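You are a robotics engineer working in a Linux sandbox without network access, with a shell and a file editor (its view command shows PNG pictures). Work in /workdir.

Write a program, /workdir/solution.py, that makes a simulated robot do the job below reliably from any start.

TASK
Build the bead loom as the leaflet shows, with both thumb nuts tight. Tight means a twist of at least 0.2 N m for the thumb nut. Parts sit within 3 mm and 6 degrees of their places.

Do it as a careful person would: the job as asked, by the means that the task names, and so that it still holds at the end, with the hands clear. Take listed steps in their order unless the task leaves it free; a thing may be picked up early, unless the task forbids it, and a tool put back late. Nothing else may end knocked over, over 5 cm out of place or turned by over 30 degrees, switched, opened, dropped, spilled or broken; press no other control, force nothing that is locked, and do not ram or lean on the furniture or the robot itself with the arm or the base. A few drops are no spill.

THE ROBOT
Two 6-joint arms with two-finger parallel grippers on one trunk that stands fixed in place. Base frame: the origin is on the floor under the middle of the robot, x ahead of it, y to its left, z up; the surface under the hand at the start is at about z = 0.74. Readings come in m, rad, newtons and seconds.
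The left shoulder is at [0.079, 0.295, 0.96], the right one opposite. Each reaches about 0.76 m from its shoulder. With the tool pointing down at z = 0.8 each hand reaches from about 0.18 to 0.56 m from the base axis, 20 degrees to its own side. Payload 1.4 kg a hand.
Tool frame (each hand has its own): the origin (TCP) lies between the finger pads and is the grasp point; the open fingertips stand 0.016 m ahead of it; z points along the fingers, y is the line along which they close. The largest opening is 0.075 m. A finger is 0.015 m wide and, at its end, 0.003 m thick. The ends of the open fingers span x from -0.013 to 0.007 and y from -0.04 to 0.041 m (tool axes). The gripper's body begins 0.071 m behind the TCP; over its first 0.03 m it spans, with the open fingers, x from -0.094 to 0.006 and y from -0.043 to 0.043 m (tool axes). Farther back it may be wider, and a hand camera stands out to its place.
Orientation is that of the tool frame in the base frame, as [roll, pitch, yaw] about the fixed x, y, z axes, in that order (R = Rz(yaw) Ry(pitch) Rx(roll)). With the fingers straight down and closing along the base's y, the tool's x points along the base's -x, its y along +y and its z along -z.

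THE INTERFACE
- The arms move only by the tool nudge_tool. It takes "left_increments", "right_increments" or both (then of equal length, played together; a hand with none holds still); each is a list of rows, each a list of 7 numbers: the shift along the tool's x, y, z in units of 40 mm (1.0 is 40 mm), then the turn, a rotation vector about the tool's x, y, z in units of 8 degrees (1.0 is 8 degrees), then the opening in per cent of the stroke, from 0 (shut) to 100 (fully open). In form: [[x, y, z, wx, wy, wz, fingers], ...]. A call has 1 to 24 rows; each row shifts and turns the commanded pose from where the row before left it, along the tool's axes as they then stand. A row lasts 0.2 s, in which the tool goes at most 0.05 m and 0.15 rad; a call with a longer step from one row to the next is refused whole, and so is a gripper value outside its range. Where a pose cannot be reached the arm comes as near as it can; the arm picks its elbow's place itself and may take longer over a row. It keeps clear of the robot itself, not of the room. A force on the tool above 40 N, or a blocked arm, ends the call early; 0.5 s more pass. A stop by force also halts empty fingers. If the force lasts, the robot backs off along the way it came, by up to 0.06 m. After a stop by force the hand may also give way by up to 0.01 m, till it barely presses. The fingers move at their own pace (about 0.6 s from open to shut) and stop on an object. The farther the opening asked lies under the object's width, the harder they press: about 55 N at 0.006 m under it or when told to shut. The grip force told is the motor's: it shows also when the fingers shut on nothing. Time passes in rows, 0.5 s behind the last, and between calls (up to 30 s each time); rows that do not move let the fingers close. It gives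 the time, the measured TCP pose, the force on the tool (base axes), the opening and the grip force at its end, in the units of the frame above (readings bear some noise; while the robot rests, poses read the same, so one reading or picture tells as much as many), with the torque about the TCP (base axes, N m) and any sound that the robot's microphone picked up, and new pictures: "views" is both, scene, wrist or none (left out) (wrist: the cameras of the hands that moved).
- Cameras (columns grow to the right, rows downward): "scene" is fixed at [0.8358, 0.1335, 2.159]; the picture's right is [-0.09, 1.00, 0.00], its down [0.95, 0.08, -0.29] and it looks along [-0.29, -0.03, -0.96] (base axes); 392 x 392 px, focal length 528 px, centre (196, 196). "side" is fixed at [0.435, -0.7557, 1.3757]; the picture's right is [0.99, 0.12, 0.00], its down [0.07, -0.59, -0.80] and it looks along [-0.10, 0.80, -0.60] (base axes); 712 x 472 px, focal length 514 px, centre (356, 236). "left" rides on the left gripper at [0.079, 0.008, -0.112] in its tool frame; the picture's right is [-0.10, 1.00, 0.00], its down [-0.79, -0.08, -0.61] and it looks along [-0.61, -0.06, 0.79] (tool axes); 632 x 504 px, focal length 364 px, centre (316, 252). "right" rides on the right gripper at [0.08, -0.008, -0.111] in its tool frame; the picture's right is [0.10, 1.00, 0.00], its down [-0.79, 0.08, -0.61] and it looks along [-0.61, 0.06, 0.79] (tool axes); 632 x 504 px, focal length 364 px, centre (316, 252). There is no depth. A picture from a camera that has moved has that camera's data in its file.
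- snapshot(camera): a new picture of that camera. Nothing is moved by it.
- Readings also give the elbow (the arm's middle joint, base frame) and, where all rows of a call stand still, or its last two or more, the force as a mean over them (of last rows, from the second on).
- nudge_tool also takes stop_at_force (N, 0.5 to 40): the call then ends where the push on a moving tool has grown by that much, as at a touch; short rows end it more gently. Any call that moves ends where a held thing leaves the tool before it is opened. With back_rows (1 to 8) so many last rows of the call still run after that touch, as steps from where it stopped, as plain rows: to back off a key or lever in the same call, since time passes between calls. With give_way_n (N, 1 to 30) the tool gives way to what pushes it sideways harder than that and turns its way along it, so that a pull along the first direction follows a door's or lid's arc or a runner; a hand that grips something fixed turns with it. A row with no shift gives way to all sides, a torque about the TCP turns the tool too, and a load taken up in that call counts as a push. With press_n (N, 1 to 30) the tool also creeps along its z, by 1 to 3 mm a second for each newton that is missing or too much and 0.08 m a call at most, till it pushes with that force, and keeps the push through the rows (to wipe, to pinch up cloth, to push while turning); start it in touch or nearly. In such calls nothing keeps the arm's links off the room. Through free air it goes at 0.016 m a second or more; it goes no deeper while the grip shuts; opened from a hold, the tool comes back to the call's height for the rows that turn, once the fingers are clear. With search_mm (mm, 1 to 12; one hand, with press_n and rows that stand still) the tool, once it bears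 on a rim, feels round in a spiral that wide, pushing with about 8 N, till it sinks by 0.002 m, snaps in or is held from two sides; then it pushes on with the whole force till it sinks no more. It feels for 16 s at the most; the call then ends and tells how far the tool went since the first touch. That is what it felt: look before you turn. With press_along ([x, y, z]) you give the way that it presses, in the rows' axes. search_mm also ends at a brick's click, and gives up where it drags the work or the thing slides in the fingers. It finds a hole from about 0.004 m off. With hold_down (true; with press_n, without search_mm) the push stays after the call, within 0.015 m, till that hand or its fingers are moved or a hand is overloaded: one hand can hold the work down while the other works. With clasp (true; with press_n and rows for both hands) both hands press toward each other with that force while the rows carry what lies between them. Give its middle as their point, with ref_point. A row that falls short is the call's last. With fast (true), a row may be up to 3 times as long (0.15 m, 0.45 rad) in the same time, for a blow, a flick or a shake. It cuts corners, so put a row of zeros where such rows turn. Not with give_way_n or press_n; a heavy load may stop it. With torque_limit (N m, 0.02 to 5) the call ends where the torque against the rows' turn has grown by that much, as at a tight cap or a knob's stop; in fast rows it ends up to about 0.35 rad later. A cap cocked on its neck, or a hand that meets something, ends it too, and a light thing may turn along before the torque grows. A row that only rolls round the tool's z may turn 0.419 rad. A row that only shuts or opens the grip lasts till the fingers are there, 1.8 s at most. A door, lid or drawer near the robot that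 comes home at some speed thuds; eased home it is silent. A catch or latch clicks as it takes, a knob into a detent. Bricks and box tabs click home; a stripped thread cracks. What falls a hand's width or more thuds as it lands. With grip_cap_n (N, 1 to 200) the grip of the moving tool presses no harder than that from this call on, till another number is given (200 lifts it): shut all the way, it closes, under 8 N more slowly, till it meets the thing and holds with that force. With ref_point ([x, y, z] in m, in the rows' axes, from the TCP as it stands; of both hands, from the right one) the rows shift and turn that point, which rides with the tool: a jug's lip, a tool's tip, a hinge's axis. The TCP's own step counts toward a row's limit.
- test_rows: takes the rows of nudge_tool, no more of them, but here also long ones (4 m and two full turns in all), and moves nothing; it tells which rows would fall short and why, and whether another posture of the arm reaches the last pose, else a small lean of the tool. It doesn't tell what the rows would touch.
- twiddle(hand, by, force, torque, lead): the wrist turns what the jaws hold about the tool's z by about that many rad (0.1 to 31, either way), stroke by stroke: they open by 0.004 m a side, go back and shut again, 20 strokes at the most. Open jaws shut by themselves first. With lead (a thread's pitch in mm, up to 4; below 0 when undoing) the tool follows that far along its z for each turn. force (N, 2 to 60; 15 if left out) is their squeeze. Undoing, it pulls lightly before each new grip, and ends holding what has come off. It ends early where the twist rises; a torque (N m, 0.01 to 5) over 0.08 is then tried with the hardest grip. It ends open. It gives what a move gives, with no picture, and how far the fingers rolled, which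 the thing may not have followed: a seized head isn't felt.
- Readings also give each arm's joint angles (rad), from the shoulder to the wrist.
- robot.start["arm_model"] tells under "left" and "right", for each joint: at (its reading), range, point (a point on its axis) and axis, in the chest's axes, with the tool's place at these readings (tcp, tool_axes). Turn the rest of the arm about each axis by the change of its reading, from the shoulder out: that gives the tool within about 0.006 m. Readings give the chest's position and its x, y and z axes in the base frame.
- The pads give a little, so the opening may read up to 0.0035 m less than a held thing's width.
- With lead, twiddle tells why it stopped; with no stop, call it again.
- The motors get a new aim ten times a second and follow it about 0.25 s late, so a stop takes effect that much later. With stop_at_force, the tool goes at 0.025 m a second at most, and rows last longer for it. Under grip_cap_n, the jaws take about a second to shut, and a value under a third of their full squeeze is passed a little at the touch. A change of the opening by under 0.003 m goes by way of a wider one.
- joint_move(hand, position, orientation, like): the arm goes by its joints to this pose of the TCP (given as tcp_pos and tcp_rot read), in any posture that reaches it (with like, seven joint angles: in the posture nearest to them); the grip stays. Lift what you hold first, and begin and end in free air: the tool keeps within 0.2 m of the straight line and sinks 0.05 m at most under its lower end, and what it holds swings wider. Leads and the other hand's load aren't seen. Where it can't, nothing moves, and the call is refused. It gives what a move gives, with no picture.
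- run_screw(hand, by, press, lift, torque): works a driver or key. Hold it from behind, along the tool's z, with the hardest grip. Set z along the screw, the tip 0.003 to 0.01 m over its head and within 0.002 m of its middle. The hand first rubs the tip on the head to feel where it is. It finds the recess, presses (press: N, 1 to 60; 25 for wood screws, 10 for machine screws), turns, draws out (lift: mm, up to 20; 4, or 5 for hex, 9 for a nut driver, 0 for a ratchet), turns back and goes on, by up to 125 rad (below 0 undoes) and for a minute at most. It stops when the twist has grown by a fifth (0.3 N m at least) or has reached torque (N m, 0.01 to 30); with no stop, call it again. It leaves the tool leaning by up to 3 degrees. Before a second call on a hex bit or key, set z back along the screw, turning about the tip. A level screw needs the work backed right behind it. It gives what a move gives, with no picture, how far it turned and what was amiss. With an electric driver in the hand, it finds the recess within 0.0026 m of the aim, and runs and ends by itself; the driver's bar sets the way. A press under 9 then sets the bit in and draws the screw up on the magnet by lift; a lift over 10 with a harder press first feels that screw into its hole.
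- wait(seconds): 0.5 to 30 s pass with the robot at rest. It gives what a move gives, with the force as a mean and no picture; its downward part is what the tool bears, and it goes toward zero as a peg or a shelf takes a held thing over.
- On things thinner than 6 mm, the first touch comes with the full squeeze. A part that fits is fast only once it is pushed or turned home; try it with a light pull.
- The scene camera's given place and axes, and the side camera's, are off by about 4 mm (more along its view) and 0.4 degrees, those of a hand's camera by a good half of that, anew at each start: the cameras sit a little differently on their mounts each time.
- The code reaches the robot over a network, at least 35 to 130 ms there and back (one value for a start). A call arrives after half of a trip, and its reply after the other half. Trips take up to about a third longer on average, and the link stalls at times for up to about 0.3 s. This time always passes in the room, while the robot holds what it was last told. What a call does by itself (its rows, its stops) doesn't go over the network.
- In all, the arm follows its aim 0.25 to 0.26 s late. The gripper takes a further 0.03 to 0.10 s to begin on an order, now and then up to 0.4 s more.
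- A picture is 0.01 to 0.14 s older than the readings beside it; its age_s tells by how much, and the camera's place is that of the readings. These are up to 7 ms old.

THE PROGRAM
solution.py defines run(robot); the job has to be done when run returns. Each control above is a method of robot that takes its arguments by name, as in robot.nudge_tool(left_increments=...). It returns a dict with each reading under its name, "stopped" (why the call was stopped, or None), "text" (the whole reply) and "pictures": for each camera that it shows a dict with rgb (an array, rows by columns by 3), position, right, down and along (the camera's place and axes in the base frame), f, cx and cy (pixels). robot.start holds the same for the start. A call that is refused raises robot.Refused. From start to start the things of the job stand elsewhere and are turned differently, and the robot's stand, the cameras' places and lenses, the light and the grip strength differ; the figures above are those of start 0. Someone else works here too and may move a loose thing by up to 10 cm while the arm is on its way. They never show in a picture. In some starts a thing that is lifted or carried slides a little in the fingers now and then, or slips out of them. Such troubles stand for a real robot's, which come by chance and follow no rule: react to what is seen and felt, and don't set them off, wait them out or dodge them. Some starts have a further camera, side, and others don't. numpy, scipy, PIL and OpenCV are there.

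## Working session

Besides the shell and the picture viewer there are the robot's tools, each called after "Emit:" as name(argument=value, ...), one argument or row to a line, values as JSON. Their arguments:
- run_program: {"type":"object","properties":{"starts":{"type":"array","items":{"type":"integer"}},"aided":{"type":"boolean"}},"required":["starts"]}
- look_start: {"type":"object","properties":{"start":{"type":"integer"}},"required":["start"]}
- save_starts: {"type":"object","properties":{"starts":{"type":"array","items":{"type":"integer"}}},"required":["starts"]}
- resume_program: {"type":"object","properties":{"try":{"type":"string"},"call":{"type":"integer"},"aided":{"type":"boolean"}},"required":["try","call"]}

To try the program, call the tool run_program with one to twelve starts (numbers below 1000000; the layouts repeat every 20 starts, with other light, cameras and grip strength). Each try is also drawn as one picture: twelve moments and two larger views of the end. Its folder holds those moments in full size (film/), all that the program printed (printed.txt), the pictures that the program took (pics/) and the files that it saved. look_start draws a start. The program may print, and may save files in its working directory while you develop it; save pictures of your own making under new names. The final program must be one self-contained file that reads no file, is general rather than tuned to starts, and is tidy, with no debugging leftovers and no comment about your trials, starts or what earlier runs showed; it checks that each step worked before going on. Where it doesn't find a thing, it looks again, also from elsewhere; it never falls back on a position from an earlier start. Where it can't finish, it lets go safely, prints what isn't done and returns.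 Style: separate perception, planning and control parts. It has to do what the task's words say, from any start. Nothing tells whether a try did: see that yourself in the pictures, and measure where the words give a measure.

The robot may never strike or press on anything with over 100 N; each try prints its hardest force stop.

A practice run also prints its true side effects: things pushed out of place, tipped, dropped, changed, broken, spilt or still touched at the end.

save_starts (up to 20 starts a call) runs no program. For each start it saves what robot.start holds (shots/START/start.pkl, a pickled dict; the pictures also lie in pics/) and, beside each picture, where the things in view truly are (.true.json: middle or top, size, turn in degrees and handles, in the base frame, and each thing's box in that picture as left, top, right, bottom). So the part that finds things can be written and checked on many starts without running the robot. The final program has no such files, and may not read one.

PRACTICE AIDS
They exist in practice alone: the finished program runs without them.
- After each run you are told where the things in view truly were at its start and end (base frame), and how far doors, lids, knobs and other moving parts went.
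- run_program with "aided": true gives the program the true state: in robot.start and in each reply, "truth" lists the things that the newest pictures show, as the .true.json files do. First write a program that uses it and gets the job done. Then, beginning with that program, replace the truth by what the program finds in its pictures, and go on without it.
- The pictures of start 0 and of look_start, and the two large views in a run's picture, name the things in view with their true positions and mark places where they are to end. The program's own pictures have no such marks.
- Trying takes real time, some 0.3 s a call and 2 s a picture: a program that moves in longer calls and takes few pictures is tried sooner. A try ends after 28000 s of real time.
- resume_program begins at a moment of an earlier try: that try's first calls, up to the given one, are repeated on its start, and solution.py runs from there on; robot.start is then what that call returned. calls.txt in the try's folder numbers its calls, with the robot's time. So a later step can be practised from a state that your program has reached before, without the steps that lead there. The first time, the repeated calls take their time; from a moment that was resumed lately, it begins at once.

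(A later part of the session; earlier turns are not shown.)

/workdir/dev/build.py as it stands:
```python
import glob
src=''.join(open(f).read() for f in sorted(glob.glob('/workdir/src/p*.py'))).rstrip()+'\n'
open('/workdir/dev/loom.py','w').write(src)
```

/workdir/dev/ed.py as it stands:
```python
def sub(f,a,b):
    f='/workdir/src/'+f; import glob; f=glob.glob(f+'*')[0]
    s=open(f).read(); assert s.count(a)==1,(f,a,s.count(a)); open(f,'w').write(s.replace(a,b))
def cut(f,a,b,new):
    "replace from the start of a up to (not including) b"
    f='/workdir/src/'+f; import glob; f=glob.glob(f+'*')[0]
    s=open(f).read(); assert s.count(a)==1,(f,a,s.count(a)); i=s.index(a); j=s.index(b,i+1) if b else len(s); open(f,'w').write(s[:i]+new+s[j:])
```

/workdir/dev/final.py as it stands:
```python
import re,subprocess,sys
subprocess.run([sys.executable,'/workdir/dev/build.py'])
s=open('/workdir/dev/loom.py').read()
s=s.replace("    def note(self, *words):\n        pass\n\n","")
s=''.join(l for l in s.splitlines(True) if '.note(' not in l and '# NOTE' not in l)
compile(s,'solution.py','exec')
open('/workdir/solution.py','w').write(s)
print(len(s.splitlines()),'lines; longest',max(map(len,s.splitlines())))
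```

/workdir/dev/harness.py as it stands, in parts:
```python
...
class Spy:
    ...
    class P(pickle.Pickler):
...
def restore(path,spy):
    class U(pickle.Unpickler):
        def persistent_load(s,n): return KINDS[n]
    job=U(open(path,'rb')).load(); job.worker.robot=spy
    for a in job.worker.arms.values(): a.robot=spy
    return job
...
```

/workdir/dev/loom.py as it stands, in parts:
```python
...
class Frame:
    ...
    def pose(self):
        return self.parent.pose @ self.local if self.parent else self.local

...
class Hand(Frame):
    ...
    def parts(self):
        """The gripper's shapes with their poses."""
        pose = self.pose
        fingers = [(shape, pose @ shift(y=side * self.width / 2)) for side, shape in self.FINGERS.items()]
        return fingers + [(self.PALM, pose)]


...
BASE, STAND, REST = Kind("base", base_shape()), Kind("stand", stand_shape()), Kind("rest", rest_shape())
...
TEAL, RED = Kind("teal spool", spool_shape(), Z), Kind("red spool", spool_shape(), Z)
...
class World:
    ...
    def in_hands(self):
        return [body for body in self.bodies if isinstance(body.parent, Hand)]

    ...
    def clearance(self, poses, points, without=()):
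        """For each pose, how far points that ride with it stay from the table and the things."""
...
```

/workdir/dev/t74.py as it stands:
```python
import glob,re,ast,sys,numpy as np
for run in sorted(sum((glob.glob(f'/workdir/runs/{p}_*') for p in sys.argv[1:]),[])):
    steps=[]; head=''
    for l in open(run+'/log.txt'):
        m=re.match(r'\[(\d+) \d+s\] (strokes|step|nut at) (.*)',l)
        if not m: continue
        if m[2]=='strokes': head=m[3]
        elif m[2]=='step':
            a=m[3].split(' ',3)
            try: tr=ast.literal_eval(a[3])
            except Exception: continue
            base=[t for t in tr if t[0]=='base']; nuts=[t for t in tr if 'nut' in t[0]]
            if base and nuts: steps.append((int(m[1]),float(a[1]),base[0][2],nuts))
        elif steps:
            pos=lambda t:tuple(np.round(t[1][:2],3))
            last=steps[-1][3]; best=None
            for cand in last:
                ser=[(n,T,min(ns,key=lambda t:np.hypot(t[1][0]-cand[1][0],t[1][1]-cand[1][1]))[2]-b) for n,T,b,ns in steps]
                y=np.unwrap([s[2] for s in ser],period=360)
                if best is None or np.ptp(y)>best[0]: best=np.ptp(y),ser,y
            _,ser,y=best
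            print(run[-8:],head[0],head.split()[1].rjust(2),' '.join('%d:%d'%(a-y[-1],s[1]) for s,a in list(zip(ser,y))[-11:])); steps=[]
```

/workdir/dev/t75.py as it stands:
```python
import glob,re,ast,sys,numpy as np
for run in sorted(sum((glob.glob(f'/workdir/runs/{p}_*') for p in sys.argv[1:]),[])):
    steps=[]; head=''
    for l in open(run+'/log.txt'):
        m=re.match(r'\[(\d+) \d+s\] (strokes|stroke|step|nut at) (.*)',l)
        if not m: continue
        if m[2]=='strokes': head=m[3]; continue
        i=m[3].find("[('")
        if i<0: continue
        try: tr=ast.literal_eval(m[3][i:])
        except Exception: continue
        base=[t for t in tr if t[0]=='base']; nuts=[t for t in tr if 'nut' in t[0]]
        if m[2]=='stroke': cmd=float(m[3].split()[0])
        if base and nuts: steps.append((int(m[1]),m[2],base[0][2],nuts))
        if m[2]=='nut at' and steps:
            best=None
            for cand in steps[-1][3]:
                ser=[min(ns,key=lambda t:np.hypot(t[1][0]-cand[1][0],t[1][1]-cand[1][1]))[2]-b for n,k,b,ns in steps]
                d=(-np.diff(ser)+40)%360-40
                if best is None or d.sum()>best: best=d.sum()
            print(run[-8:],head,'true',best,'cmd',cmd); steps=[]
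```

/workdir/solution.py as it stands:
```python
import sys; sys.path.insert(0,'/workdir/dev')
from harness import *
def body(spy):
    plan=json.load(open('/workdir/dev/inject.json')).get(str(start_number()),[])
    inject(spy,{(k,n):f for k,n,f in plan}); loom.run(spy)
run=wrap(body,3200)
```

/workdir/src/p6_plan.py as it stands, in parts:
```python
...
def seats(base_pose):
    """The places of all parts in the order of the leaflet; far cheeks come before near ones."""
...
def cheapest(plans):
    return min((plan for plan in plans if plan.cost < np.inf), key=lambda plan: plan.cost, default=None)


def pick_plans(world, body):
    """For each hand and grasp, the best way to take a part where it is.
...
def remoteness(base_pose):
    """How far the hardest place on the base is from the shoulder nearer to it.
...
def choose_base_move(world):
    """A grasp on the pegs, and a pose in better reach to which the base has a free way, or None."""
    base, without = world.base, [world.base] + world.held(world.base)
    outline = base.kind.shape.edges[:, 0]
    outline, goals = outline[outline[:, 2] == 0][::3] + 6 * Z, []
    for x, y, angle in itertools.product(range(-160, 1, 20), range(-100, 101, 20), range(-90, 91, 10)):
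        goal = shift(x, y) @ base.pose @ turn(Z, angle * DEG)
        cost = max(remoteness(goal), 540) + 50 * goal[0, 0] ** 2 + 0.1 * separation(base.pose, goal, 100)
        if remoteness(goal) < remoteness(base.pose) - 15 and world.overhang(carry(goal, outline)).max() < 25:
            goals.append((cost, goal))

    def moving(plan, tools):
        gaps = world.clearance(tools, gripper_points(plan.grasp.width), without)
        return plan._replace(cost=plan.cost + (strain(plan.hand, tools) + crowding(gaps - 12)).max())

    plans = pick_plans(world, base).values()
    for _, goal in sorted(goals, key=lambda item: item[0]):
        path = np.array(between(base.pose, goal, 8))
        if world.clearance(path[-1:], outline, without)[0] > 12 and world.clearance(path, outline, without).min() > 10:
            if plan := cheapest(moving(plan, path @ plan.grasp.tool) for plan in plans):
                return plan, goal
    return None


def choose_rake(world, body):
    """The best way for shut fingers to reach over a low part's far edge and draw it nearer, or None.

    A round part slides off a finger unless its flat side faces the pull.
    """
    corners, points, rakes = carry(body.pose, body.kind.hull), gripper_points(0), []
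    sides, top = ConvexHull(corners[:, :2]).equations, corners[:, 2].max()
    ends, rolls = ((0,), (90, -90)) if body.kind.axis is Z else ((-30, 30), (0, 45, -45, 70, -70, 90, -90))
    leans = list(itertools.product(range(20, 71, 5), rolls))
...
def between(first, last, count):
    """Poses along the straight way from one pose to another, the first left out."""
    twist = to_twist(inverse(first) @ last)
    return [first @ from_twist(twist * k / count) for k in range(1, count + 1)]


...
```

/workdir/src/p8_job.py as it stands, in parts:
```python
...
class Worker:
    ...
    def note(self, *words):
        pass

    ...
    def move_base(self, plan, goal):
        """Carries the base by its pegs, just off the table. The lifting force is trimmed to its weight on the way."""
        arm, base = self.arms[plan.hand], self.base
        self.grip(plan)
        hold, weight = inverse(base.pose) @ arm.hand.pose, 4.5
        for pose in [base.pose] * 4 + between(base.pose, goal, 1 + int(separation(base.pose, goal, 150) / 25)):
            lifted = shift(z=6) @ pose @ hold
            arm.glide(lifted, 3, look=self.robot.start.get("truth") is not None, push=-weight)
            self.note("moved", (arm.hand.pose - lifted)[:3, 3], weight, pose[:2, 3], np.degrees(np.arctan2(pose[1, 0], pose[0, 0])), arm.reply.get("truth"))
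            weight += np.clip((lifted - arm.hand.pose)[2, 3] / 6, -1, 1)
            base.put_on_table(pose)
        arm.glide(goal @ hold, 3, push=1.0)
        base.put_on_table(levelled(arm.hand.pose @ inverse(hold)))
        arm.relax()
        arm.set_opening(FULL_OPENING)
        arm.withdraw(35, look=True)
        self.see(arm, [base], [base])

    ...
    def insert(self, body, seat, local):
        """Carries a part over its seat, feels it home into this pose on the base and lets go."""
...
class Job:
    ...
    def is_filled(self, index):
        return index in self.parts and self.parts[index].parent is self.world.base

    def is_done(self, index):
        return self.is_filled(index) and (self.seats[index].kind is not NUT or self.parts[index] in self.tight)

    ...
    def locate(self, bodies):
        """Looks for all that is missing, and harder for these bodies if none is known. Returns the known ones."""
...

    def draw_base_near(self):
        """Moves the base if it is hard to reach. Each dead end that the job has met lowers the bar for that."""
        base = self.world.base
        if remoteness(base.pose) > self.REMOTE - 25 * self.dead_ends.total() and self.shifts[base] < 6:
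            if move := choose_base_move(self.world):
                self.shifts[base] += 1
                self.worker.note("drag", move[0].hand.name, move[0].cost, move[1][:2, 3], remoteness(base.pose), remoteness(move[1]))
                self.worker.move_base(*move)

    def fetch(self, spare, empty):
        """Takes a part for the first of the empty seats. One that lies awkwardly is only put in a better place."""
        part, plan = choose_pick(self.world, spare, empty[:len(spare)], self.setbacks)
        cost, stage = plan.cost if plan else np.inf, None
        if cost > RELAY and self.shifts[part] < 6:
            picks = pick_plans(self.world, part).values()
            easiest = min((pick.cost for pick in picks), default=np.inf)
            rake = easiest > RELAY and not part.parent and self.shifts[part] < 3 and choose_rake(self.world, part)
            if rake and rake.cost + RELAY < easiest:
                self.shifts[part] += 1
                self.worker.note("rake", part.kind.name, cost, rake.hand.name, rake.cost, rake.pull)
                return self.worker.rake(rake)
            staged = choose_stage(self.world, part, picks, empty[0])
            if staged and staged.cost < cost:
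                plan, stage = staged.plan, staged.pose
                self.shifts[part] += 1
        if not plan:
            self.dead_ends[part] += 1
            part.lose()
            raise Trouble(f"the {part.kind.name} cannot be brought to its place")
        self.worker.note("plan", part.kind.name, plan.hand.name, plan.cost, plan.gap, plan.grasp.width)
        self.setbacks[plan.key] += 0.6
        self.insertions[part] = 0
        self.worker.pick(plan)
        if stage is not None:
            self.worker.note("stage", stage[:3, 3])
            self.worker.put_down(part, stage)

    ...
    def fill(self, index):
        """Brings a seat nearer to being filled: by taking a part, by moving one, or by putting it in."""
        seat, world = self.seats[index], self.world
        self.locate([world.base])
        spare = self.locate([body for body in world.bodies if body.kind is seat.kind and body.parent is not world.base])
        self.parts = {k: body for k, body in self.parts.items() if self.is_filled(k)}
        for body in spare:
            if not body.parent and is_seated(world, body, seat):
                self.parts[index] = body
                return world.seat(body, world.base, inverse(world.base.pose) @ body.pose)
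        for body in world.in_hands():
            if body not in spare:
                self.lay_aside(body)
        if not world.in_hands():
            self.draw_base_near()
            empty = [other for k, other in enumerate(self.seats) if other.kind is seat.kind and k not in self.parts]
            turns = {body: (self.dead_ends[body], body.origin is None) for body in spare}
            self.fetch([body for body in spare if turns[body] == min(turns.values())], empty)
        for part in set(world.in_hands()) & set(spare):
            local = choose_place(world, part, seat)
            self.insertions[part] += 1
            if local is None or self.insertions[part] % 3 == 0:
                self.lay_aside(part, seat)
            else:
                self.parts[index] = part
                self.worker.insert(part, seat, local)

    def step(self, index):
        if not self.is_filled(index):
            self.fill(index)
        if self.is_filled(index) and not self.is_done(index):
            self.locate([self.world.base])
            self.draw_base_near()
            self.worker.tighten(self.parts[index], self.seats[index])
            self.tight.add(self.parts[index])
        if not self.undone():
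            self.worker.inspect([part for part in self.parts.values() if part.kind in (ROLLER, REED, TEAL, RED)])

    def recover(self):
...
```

```bash
cd /workdir/dev && cat > e81.py <<'EOF'
from ed import *
cut('p6','    plans = pick_plans(world, base).values()','def choose_rake','''    plans, best, lowest = pick_plans(world, base).values(), None, np.inf
    for cost, goal in sorted(goals, key=lambda item: item[0]):
        if cost > lowest:
            break
        path = np.array(between(base.pose, goal, 8))
        if world.clearance(path[-1:], outline, without)[0] > 12 and world.clearance(path, outline, without).min() > 10:
            plan = cheapest(moving(plan, path @ plan.grasp.tool) for plan in plans)
            if plan and cost + 4 * plan.cost < lowest:
                best, lowest = (plan, goal), cost + 4 * plan.cost
    return best


''')
EOF
python e81.py && cd .. && python dev/build.py && cat > dev/t81.py <<'EOF'
import sys; sys.path.insert(0,'/workdir/dev')
from harness import *
import glob
for ck in ['042_start162/ck_021','042_start182/ck_021','042_start162/ck_054','042_start162/ck_101','042_start162/ck_164','042_start182/ck_056','039_start142/ck_254','039_start142/ck_085']:
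    f=glob.glob(f'/workdir/runs/{ck}.pkl')
    if not f: continue
    w=restore(f[0],None).world; t=time.time(); d=choose_base_move(w); P=w.base.pose
    print(ck,P[:2,3],'%.0f %.0f'%(np.degrees(np.arctan2(P[1,0],P[0,0])),remoteness(P)),'->',d and (d[0].hand.name,'%.1f'%d[0].cost,d[1][:2,3],'%.0f %.0f'%(np.degrees(np.arctan2(d[1][1,0],d[1][0,0])),remoteness(d[1]))),'%.1fs'%(time.time()-t))
EOF
python dev/t81.py
```

```text
042_start162/ck_021 [559.  -39.3] 5 722 -> ('right', '9.4', array([519. ,  20.7]), '-25 648') 1.7s
042_start182/ck_021 [560.5 -38.4] 4 723 -> ('right', '8.1', array([520.5,  21.6]), '14 655') 1.7s
042_start162/ck_054 [524.8 -44.2] 13 686 -> ('right', '4.1', array([504.8, -24.2]), '-47 598') 0.6s
042_start162/ck_101 [488.2 -21.9] 13 644 -> ('right', '2.0', array([488.2, -21.9]), '-47 583') 0.5s
042_start162/ck_164 [489.4  -8.7] 8 649 -> ('right', '2.1', array([489.4, -28.7]), '-52 574') 0.5s
042_start182/ck_056 [526.6 -42.8] 12 689 -> ('right', '4.0', array([506.6, -22.8]), '-38 613') 0.7s
039_start142/ck_254 [486.   10.8] 32 607 -> None 0.5s
039_start142/ck_085 [543.1 -32.5] 5 709 -> ('right', '7.8', array([503.1,  27.5]), '15 636') 1.5s
```

Emit:
run_program(
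  starts=[262,282,322],
  aided=true,
)

```text
start 262: the program ran to its end; ended at 1228 s after 537 calls; force stops 0; side effects: none; picture: runs/044_start262/film.png
truly, at the start (base frame, m): loom base middle [0.56, -0.043, 0.766], turned 5.0 degrees; loom cheek middle [0.485, 0.21, 0.785], turned -28.0 degrees; loom cheek middle [0.462, 0.168, 0.785], turned -28.0 degrees; warp roller middle [0.535, 0.343, 0.76], turned -113.0 degrees; spring reed middle [0.516, 0.298, 0.76], turned -113.0 degrees; clamp bar middle [0.37, 0.298, 0.745], turned 8.0 degrees; teal thread spool middle [0.363, -0.225, 0.758], turned 133.0 degrees; loom cheek middle [0.466, -0.208, 0.785], turned 0.0 degrees; loom cheek middle [0.466, -0.256, 0.785], turned 0.0 degrees; warp roller middle [0.647, -0.214, 0.76], turned -77.0 degrees; spring reed middle [0.657, -0.261, 0.76], turned -77.0 degrees; clamp bar middle [0.542, -0.292, 0.745], turned 1.0 degrees; red thread spool middle [0.639, 0.169, 0.758], turned 124.0 degrees; thumb nut middle [0.426, 0.339, 0.747], turned 163.0 degrees; thumb nut middle [0.469, -0.158, 0.747], turned 91.0 degrees; roller rest middle [0.526, 0.321, 0.751], turned -113.0 degrees
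truly, at the end (base frame, m): loom base middle [0.493, -0.022, 0.766], turned -47.0 degrees; loom cheek middle [0.447, 0.094, 0.787], turned 133.0 degrees; loom cheek middle [0.605, -0.076, 0.787], turned -47.0 degrees; warp roller middle [0.394, 0.085, 0.792], turned -47.0 degrees; spring reed middle [0.418, 0.058, 0.819], turned -47.0 degrees; clamp bar middle [0.437, 0.037, 0.775], turned 133.0 degrees; teal thread spool middle [0.509, -0.04, 0.776], turned 145.0 degrees; loom cheek middle [0.539, -0.138, 0.787], turned -47.0 degrees; loom cheek middle [0.381, 0.032, 0.787], turned 133.0 degrees; warp roller middle [0.593, -0.128, 0.792], turned -47.0 degrees; spring reed middle [0.568, -0.103, 0.819], turned -47.0 degrees; clamp bar middle [0.549, -0.082, 0.775], turned -48.0 degrees; red thread spool middle [0.476, -0.004, 0.776], turned 92.0 degrees; thumb nut middle [0.437, 0.038, 0.787], turned 65.0 degrees; thumb nut middle [0.549, -0.082, 0.787], turned 6.0 degrees; roller rest middle [0.525, 0.32, 0.751], turned -113.0 degrees
The loom is built and both nuts are tight.

start 282: the program ran to its end; ended at 1217 s after 541 calls; force stops 0; side effects: none; picture: runs/044_start282/film.png
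truly, at the start (base frame, m): loom base middle [0.56, -0.043, 0.766], turned 5.0 degrees; loom cheek middle [0.485, 0.21, 0.785], turned -28.0 degrees; loom cheek middle [0.462, 0.168, 0.785], turned -28.0 degrees; warp roller middle [0.535, 0.343, 0.76], turned -113.0 degrees; spring reed middle [0.516, 0.298, 0.76], turned -113.0 degrees; clamp bar middle [0.37, 0.298, 0.745], turned 8.0 degrees; teal thread spool middle [0.363, -0.225, 0.758], turned 133.0 degrees; loom cheek middle [0.466, -0.208, 0.785], turned 0.0 degrees; loom cheek middle [0.466, -0.256, 0.785], turned 0.0 degrees; warp roller middle [0.647, -0.214, 0.76], turned -77.0 degrees; spring reed middle [0.657, -0.261, 0.76], turned -77.0 degrees; clamp bar middle [0.542, -0.292, 0.745], turned 1.0 degrees; red thread spool middle [0.639, 0.169, 0.758], turned 124.0 degrees; thumb nut middle [0.426, 0.339, 0.747], turned 163.0 degrees; thumb nut middle [0.469, -0.158, 0.747], turned 91.0 degrees; roller rest middle [0.526, 0.321, 0.751], turned -113.0 degrees
truly, at the end (base frame, m): loom base middle [0.493, -0.024, 0.766], turned -46.0 degrees; loom cheek middle [0.38, 0.028, 0.787], turned 134.0 degrees; loom cheek middle [0.444, 0.091, 0.787], turned 134.0 degrees; warp roller middle [0.392, 0.082, 0.792], turned -46.0 degrees; spring reed middle [0.417, 0.056, 0.819], turned -46.0 degrees; clamp bar middle [0.436, 0.035, 0.775], turned 135.0 degrees; teal thread spool middle [0.509, -0.042, 0.776], turned 147.0 degrees; loom cheek middle [0.606, -0.076, 0.787], turned -46.0 degrees; loom cheek middle [0.542, -0.139, 0.787], turned -46.0 degrees; warp roller middle [0.595, -0.129, 0.792], turned -46.0 degrees; spring reed middle [0.57, -0.103, 0.819], turned -46.0 degrees; clamp bar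 middle [0.551, -0.083, 0.775], turned -47.0 degrees; red thread spool middle [0.476, -0.007, 0.776], turned 93.0 degrees; thumb nut middle [0.436, 0.035, 0.787], turned 78.0 degrees; thumb nut middle [0.55, -0.083, 0.787], turned 10.0 degrees; roller rest middle [0.526, 0.321, 0.751], turned -113.0 degrees
The loom is built and both nuts are tight.

start 322: the program ran to its end; ended at 1248 s after 547 calls; force stops 0; side effects: none; picture: runs/044_start322/film.png
truly, at the start (base frame, m): loom base middle [0.56, -0.043, 0.766], turned 5.0 degrees; loom cheek middle [0.485, 0.21, 0.785], turned -28.0 degrees; loom cheek middle [0.462, 0.168, 0.785], turned -28.0 degrees; warp roller middle [0.535, 0.343, 0.76], turned -113.0 degrees; spring reed middle [0.516, 0.298, 0.76], turned -113.0 degrees; clamp bar middle [0.37, 0.298, 0.745], turned 8.0 degrees; teal thread spool middle [0.363, -0.225, 0.758], turned 133.0 degrees; loom cheek middle [0.466, -0.208, 0.785], turned 0.0 degrees; loom cheek middle [0.466, -0.256, 0.785], turned 0.0 degrees; warp roller middle [0.647, -0.214, 0.76], turned -77.0 degrees; spring reed middle [0.657, -0.261, 0.76], turned -77.0 degrees; clamp bar middle [0.542, -0.292, 0.745], turned 1.0 degrees; red thread spool middle [0.639, 0.169, 0.758], turned 124.0 degrees; thumb nut middle [0.426, 0.339, 0.747], turned 163.0 degrees; thumb nut middle [0.469, -0.158, 0.747], turned 91.0 degrees; cheek stand middle [0.481, 0.184, 0.748], turned -28.0 degrees
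truly, at the end (base frame, m): loom base middle [0.492, -0.029, 0.766], turned -46.0 degrees; loom cheek middle [0.38, 0.024, 0.787], turned 134.0 degrees; loom cheek middle [0.444, 0.086, 0.787], turned 134.0 degrees; warp roller middle [0.391, 0.076, 0.792], turned -46.0 degrees; spring reed middle [0.417, 0.052, 0.819], turned -46.0 degrees; clamp bar middle [0.436, 0.031, 0.775], turned 134.0 degrees; teal thread spool middle [0.509, -0.047, 0.776], turned 146.0 degrees; loom cheek middle [0.604, -0.082, 0.787], turned -47.0 degrees; loom cheek middle [0.54, -0.144, 0.787], turned -46.0 degrees; warp roller middle [0.592, -0.136, 0.792], turned -46.0 degrees; spring reed middle [0.568, -0.109, 0.819], turned -46.0 degrees; clamp bar middle [0.548, -0.089, 0.775], turned -49.0 degrees; red thread spool middle [0.475, -0.011, 0.776], turned 93.0 degrees; thumb nut middle [0.435, 0.03, 0.787], turned 95.0 degrees; thumb nut middle [0.548, -0.088, 0.787], turned -23.0 degrees; roller rest middle [0.526, 0.321, 0.751], turned -113.0 degrees
The loom is built and both nuts are tight.
```

```bash
cd /workdir && for r in runs/044_*; do echo $r; grep "drag\|moved\|TROUBLE\|strokes" $r/log.txt | sed "s/, (' nut.*//" | cut -c1-150; done | head -48; python dev/t74.py 044; python dev/t75.py 044; python -c "
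import json
d=json.load(open('shots/2/pics/000_scene.true.json')); print(d.keys()); print([t for t in d['things'] if 'base' in t['name'] or 'teal' in t['name']])"; ls view | head -60 | tr '\n' ' '
```

```text
runs/044_start262
[21 72s] drag left 8.22 [523.2 -70.3] 720.91 659.51
[31 97s] moved [-1.2 -1.  -2.2] 4.50 [562.9 -50.7] 3.82 [('base', [0.559, -0.042, 0.768], 5.0)]
[32 98s] moved [-0.6 -0.  -2.2] 4.87 [562.9 -50.7] 3.82 [('base', [0.559, -0.042, 0.768], 5.0)]
[33 100s] moved [ 1.4 -0.2  3.7] 5.23 [562.9 -50.7] 3.82 [('base', [0.56, -0.043, 0.774], 5.0)]
[34 101s] moved [-0.4 -1.5  2.4] 4.61 [562.9 -50.7] 3.82 [('base', [0.56, -0.043, 0.774], 5.0)]
[35 103s] moved [ 1.2  2.4 -2.7] 4.21 [549.7 -57.2] 0.50 [('base', [0.548, -0.047, 0.767], 2.0)]
[36 105s] moved [2.1 0.9 0.9] 4.67 [536.4 -63.8] -2.81 [('base', [0.535, -0.055, 0.77], -2.0)]
[37 107s] moved [ 1.   1.6 -0.5] 4.51 [523.2 -70.3] -6.13 [('base', [0.522, -0.061, 0.769], -5.0)]
[61 156s] drag right 1.81 [503.1 -26.9] 660.29 595.86
[70 175s] moved [-1.1 -0.3 -2.8] 4.50 [522.9 -67.1] -6.13 [('base', [0.518, -0.06, 0.768], -5.0)]
[71 176s] moved [-1.5 -0.6 -0.8] 4.96 [522.9 -67.1] -6.13 [('base', [0.518, -0.06, 0.77], -5.0)]
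[72 177s] moved [-1.   0.6  0.3] 5.10 [522.9 -67.1] -6.13 [('base', [0.519, -0.059, 0.771], -5.0)]
[73 178s] moved [ 0.5 -0.5  0.6] 5.05 [522.9 -67.1] -6.13 [('base', [0.52, -0.059, 0.771], -5.0)]
[74 180s] moved [-0.5  0.4 -1.1] 4.95 [519.6 -60.4] -12.79 [('base', [0.516, -0.053, 0.769], -12.0)]
[75 182s] moved [-1.1  0.9 -0.2] 5.13 [516.3 -53.7] -19.46 [('base', [0.512, -0.046, 0.77], -18.0)]
[76 184s] moved [-1.4  1.9  0.7] 5.16 [513. -47.] -26.12 [('base', [0.509, -0.039, 0.771], -25.0)]
[77 185s] moved [0.2 1.4 0.3] 5.04 [509.7 -40.3] -32.78 [('base', [0.507, -0.032, 0.77], -32.0)]
[78 187s] moved [ 0.3  2.4 -0.1] 5.00 [506.4 -33.6] -39.45 [('base', [0.503, -0.025, 0.77], -39.0)]
[79 189s] moved [-0.3  1.3 -0. ] 5.01 [503.1 -26.9] -46.11 [('base', [0.499, -0.019, 0.77], -45.0)]
[221 489s] strokes right 25 495 365
[329 752s] strokes left 20 275 115
runs/044_start282
[21 70s] drag right 9.18 [520.2  20. ] 722.42 648.41
[29 90s] moved [-0.1  0.2 -0.6] 4.50 [560.3 -41. ] 4.36 [('base', [0.56, -0.043, 0.769], 5.0)]
[30 91s] moved [1.8 0.6 3.4] 4.61 [560.3 -41. ] 4.36 [('base', [0.562, -0.043, 0.774], 5.0)]
[31 92s] moved [ 0.5 -0.7 -0.6] 4.05 [560.3 -41. ] 4.36 [('base', [0.559, -0.043, 0.77], 5.0)]
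[32 93s] moved [-0.6 -0.4 -3.3] 4.15 [560.3 -41. ] 4.36 [('base', [0.559, -0.043, 0.767], 5.0)]
[33 95s] moved [-1.   1.9 -0.3] 4.70 [554.6 -32.3] 0.12 [('base', [0.553, -0.033, 0.77], 1.0)]
[34 96s] moved [-1.   0.6 -0.4] 4.76 [548.8 -23.6] -4.12 [('base', [0.548, -0.025, 0.769], -4.0)]
[35 98s] moved [ 0.2  1.5 -0.1] 4.82 [543.1 -14.8] -8.36 [('base', [0.543, -0.015, 0.769], -8.0)]
[36 100s] moved [-0.5  1.8 -0.8] 4.84 [537.4  -6.1] -12.60 [('base', [0.537, -0.006, 0.768], -12.0)]
[37 102s] moved [0.  1.3 0.9] 4.98 [531.6   2.6] -16.84 [('base', [0.532, 0.002, 0.77], -16.0)]
[38 104s] moved [ 0.3  1.4 -0.3] 4.83 [525.9  11.3] -21.08 [('base', [0.526, 0.011, 0.768], -21.0)]
[39 105s] moved [-0.4  2.  -0.3] 4.87 [520.2  20. ] -25.32 [('base', [0.52, 0.02, 0.768], -25.0)]
[64 155s] drag right 1.68 [499.4 -19. ] 648.24 596.83
[74 173s] moved [ 0.9 -0.2 -3.8] 4.50 [519.4  20.8] -25.26 [('base', [0.519, 0.018, 0.766], -25.0)]
[75 174s] moved [-0.4  0.2 -1.9] 5.13 [519.4  20.8] -25.26 [('base', [0.518, 0.019, 0.768], -25.0)]
[76 176s] moved [0.9 0.5 0.2] 5.44 [519.4  20.8] -25.26 [('base', [0.519, 0.019, 0.77], -25.0)]
[77 176s] moved [1.2 0.9 0.1] 5.41 [519.4  20.8] -25.26 [('base', [0.519, 0.02, 0.77], -25.0)]
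[78 178s] moved [-0.5  3.   1. ] 5.39 [514.4  10.9] -30.26 [('base', [0.513, 0.012, 0.771], -29.0)]
[79 181s] moved [-0.6  2.3 -0.5] 5.22 [509.4   0.9] -35.25 [('base', [0.508, 0.001, 0.77], -35.0)]
[80 183s] moved [0.6 1.2 0.6] 5.29 [504.4  -9. ] -40.24 [('base', [0.504, -0.01, 0.771], -40.0)]
[81 185s] moved [0.1 0.9 0.9] 5.20 [499.4 -19. ] -45.23 [('base', [0.499, -0.02, 0.771], -45.0)]
[218 471s] strokes right 25 495 365
[327 736s] strokes left 20 265 105
runs/044_start322
[21 72s] drag right 10.38 [527.7  13.3] 726.61 655.99
start262 r 25 49:12 38:15 29:28 25:27 22:31 18:38 14:39 10:42 7:45 3:53 0:60
start262 l 20 61:13 51:16 41:11 31:23 22:32 18:39 14:40 10:39 7:44 4:54 0:56
start282 r 25 61:12 51:16 41:15 31:23 23:31 19:34 14:40 11:41 7:49 3:52 0:55
start282 l 20 39:19 30:26 26:28 22:33 19:32 15:39 11:47 9:49 5:49 2:52 0:57
start322 r 25 44:20 34:24 24:32 21:33 16:37 13:40 9:49 6:49 4:48 2:53 0:61
start322 l 20 64:10 54:13 44:16 34:18 25:24 16:38 12:38 8:43 5:47 3:51 0:57
start262 right 25 495 365 true 2212.0 cmd 2210.0
start262 left 20 275 115 true 2211.0 cmd 2080.0
start282 right 25 495 365 true 2210.0 cmd 2210.0
start282 left 20 265 105 true 2214.0 cmd 2080.0
start322 right 25 500 360 true 2212.0 cmd 2240.0
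start322 left 20 275 115 true 2211.0 cmd 2242.0
dict_keys(['time_s', 'things'])
[{'name': 'loom base', 'centre': [0.56, -0.043, 0.766], 'size': [0.35, 0.128, 0.052], 'yaw': 5.0, 'tilt': 0, 'foot_top_z': [0.74, 0.792], 'box': [109, 116, 223, 222]}, {'name': 'teal thread spool', 'centre': [0.363, -0.225, 0.758], 'size': [0.034, 0.034, 0.036], 'yaw': 133.0, 'tilt': 0, 'foot_top_z': [0.74, 0.776], 'box': [249, 166, 262, 181]}]
m.png m1.png m2.png m3.png scenes.png sides.png 
```

View /workdir/runs/044_start262/film.png

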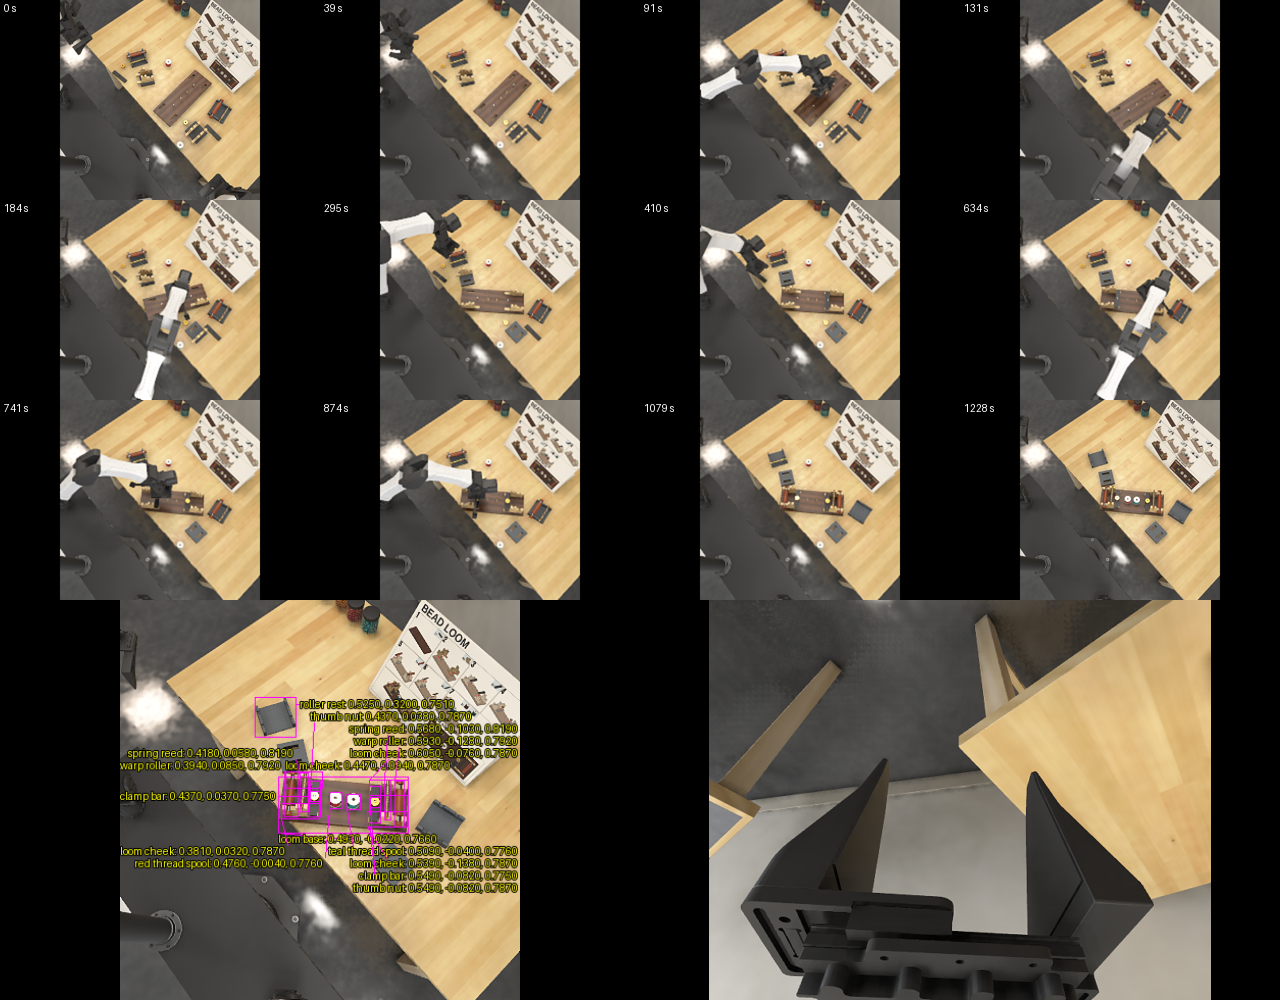

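```bash
cd /workdir/dev && cat > e82.py <<'EOF'
from ed import *
sub('p8','look=self.robot.start.get("truth") is not None, ','')
sub('p8',', pose[:2, 3], np.degrees(np.arctan2(pose[1, 0], pose[0, 0])), arm.reply.get("truth"))',')')
cut('p8','    def draw_base_near','    def fetch','''    def arrange(self):
        """Moves the base if it is hard to reach, the sooner the more dead ends the job has met.

        The seats for the kinds of part not yet begun are then taken as the base lies.
        """
        base, begun = self.world.base, {part.kind for part in self.parts.values()}
        if begun & {TEAL, RED}:
            return
        remote = remoteness(base.pose) > self.REMOTE - 25 * self.dead_ends.total()
        if remote and self.shifts[base] < 6 and (move := choose_base_move(self.world)):
            self.shifts[base] += 1
            self.worker.note("drag", move[0].hand.name, move[0].cost, move[1][:2, 3], remoteness(base.pose), remoteness(move[1]))
            self.worker.move_base(*move)
        self.seats = [old if old.kind in begun else new for old, new in zip(self.seats, seats(base.pose))]

''')
sub('p8','''        self.locate([world.base])
        spare =''','''        spare =''')
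sub('p8','''            self.draw_base_near()
            empty =''','''            empty =''')
sub('p8','''        if not self.is_filled(index):
            self.fill(index)
        if self.is_filled(index) and not self.is_done(index):
            self.locate([self.world.base])
            self.draw_base_near()
''','''        self.locate([self.world.base])
        if not self.world.in_hands():
            self.arrange()
        if not self.is_filled(index):
            self.fill(index)
        if self.is_filled(index) and not self.is_done(index):
''')
EOF
python e82.py && cd .. && python dev/build.py && sed -n '/^class Job/,$p' src/p8*.py && python dev/final.py && python dev/lint.py; grep -c truth solution.py; wc -l solution.py
```

```text
class Job:
    """Goes through the steps of the leaflet, and sets each one right before going on."""

    ATTEMPTS, REMOTE = 12, 612

    def __init__(self, robot):
        self.worker = Worker(robot)
        self.world, self.seats, self.parts, self.tight = self.worker.world, [], {}, set()
        self.setbacks, self.vain_searches, self.dead_ends, self.shifts, self.insertions = (Counter() for _ in range(5))

    def is_filled(self, index):
        return index in self.parts and self.parts[index].parent is self.world.base

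    def is_done(self, index):
        return self.is_filled(index) and (self.seats[index].kind is not NUT or self.parts[index] in self.tight)

    def undone(self):
        return [index for index in range(len(self.seats)) if not self.is_done(index)]

    def locate(self, bodies):
        """Looks for all that is missing, and harder for these bodies if none is known. Returns the known ones."""
        for body in self.world.missing():
            needed = not any(part.known for part in bodies) and any(body in (part, part.parent) for part in bodies)
            if not body.found and self.vain_searches[body] < (3 if needed else 1):
                self.worker.search(body, self.vain_searches[body])
                self.vain_searches[body] += not body.found
        if not any(body.known for body in bodies):
            raise Trouble(f"the {bodies[0].kind.name} is nowhere to be seen")
        return [body for body in bodies if body.known]

    def arrange(self):
        """Moves the base if it is hard to reach, the sooner the more dead ends the job has met.

        The seats for the kinds of part not yet begun are then taken as the base lies.
        """
        base, begun = self.world.base, {part.kind for part in self.parts.values()}
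        if begun & {TEAL, RED}:
            return
        remote = remoteness(base.pose) > self.REMOTE - 25 * self.dead_ends.total()
        if remote and self.shifts[base] < 6 and (move := choose_base_move(self.world)):
            self.shifts[base] += 1
            self.worker.note("drag", move[0].hand.name, move[0].cost, move[1][:2, 3], remoteness(base.pose), remoteness(move[1]))
            self.worker.move_base(*move)
        self.seats = [old if old.kind in begun else new for old, new in zip(self.seats, seats(base.pose))]

    def fetch(self, spare, empty):
        """Takes a part for the first of the empty seats. One that lies awkwardly is only put in a better place."""
        part, plan = choose_pick(self.world, spare, empty[:len(spare)], self.setbacks)
        cost, stage = plan.cost if plan else np.inf, None
        if cost > RELAY and self.shifts[part] < 6:
            picks = pick_plans(self.world, part).values()
            easiest = min((pick.cost for pick in picks), default=np.inf)
            rake = easiest > RELAY and not part.parent and self.shifts[part] < 3 and choose_rake(self.world, part)
            if rake and rake.cost + RELAY < easiest:
                self.shifts[part] += 1
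                self.worker.note("rake", part.kind.name, cost, rake.hand.name, rake.cost, rake.pull)
                return self.worker.rake(rake)
            staged = choose_stage(self.world, part, picks, empty[0])
            if staged and staged.cost < cost:
                plan, stage = staged.plan, staged.pose
                self.shifts[part] += 1
        if not plan:
            self.dead_ends[part] += 1
            part.lose()
            raise Trouble(f"the {part.kind.name} cannot be brought to its place")
        self.worker.note("plan", part.kind.name, plan.hand.name, plan.cost, plan.gap, plan.grasp.width)
        self.setbacks[plan.key] += 0.6
        self.insertions[part] = 0
        self.worker.pick(plan)
        if stage is not None:
            self.worker.note("stage", stage[:3, 3])
            self.worker.put_down(part, stage)

    def lay_aside(self, part, seat=None):
        """Puts a part from a hand on the table, if it can be, so that it may be taken to the seat from there."""
        grasp = Grasp(inverse(part.local), part.parent.width, 0, 0)
        plans = [Plan(0, part.parent, part, grasp, 6, None)]
        staged = seat and choose_stage(self.world, part, plans, seat) or choose_stage(self.world, part, plans, None)
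        if staged:
            self.worker.put_down(part, staged.pose)

    def fill(self, index):
        """Brings a seat nearer to being filled: by taking a part, by moving one, or by putting it in."""
        seat, world = self.seats[index], self.world
        spare = self.locate([body for body in world.bodies if body.kind is seat.kind and body.parent is not world.base])
        self.parts = {k: body for k, body in self.parts.items() if self.is_filled(k)}
        for body in spare:
            if not body.parent and is_seated(world, body, seat):
                self.parts[index] = body
                return world.seat(body, world.base, inverse(world.base.pose) @ body.pose)
        for body in world.in_hands():
            if body not in spare:
                self.lay_aside(body)
        if not world.in_hands():
            empty = [other for k, other in enumerate(self.seats) if other.kind is seat.kind and k not in self.parts]
            turns = {body: (self.dead_ends[body], body.origin is None) for body in spare}
            self.fetch([body for body in spare if turns[body] == min(turns.values())], empty)
        for part in set(world.in_hands()) & set(spare):
            local = choose_place(world, part, seat)
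            self.insertions[part] += 1
            if local is None or self.insertions[part] % 3 == 0:
                self.lay_aside(part, seat)
            else:
                self.parts[index] = part
                self.worker.insert(part, seat, local)

    def step(self, index):
        self.locate([self.world.base])
        if not self.world.in_hands():
            self.arrange()
        if not self.is_filled(index):
            self.fill(index)
        if self.is_filled(index) and not self.is_done(index):
            self.worker.tighten(self.parts[index], self.seats[index])
            self.tight.add(self.parts[index])
        if not self.undone():
            self.worker.inspect([part for part in self.parts.values() if part.kind in (ROLLER, REED, TEAL, RED)])

    def recover(self):
        """Finds out which hands still hold a part, opens the others and raises them all."""
        for hand, arm in self.worker.arms.items():
            self.worker.check_grip(arm)
            if hand.pose[2, 3] < TABLE + 130:
                arm.relax()
                if not self.world.held(hand):
                    arm.set_opening(hand.width + 10 * (arm.opening == 0))
                arm.withdraw(45)

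    def build(self):
        self.worker.survey()
        self.locate([self.world.base])
        self.world.mark_borders()
        self.seats, attempts, shaken = seats(self.world.base.pose), Counter(), False
        while self.undone() and attempts[index := self.undone()[0]] < self.ATTEMPTS:
            attempts[index] += 1
            try:
                if shaken:
                    self.recover()
                shaken = True
                self.step(index)
                shaken = False
                self.worker.note("done", index)
            except Trouble as trouble:
                self.worker.note("TROUBLE", trouble)
                print(f"Setback: {trouble}.")

    def finish(self):
        """Lets go of everything, moves the hands clear and reports."""
        with suppress(Trouble):
            self.recover()
            for part in self.world.in_hands():
                self.lay_aside(part)
        for arm in self.worker.arms.values():
            with suppress(Trouble):
                self.worker.park(arm)
        undone = [self.seats[index].kind.name for index in self.undone()] if self.seats else ["everything"]
        print("Not done: " + ", ".join(undone) if undone else "The loom is built and both nuts are tight.")


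def run(robot):
    job = Job(robot)
    try:
        job.build()
    except Trouble as trouble:
        print(f"Giving up: {trouble}.")
    finally:
        job.finish()
2268 lines; longest 128
1049 128 if sighting.score > (0.66 if kind is REST else 0.73) and self.looks_right(kind, shape, sighting.pose, free):
[] []
0
2268 solution.py
```

```bash
cd /workdir/dev && grep -n "0.66 if kind is REST" -B8 -A6 ../src/p5*.py
```

```text
118-            shape.join(part.kind.shape, part.local)
119-        poses, pitch = (self.coloured_poses if kind in (TEAL, RED) else self.likely_poses)(kind, free)
120-        for pose in poses:
121-            if kind is BASE and pose[:3, 0] @ body.pose[:3, 0] < 0:
122-                pose = pose @ turn(Z, np.pi)
123-            if self.looks_right(kind, shape, pose, free):
124-                turned = [pose @ turn(Z, heading * DEG) for heading in range(0, 360, 15 if kind in CONTENTS else 360)]
125-                for sighting in self.fit(kind, shape, turned, 1.3 * pitch):
126:                    if sighting.score > (0.66 if kind is REST else 0.73) and self.looks_right(kind, shape, sighting.pose, free):
127-                        yield sighting
128-
129-    def discover(self, bodies):
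130-        """Puts those of the missing bodies that stand on the table in the picture into the world."""
131-        for body in bodies:
132-            sightings = self.sightings(body) if body.kind in STOCK else []
```

```bash
cd /workdir/dev && cat > e83.py <<'EOF'
from ed import *
sub('p5','''        for pose in poses:
            if kind is BASE and pose[:3, 0]''','''        least_score = 0.66 if kind is REST else 0.73
        for pose in poses:
            if kind is BASE and pose[:3, 0]''')
sub('p5','sighting.score > (0.66 if kind is REST else 0.73) and','sighting.score > least_score and')
sub('p8','the sooner the more dead ends the job has met.','and sooner once the job has met a dead end.')
sub('p8','self.REMOTE - 25 * self.dead_ends.total()','self.REMOTE - 45 * any(self.dead_ends.values())')
EOF
python e83.py && cd .. && python dev/build.py && python dev/final.py && python dev/lint.py && cp solution.py dev/final_v2.py && rm -rf src_v2 && cp -r src src_v2 && grep -n "note\|truth\|open(\|pickle\|import" solution.py
```

```text
2269 lines; longest 120
[] []
6:import itertools
7:from collections import Counter, namedtuple
8:from contextlib import suppress
9:from copy import copy
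10:from dataclasses import dataclass
12:import cv2
13:import numpy as np
14:from scipy.linalg import block_diag
15:from scipy.optimize import linear_sum_assignment
16:from scipy.spatial import ConvexHull
17:from scipy.spatial.transform import Rotation
```

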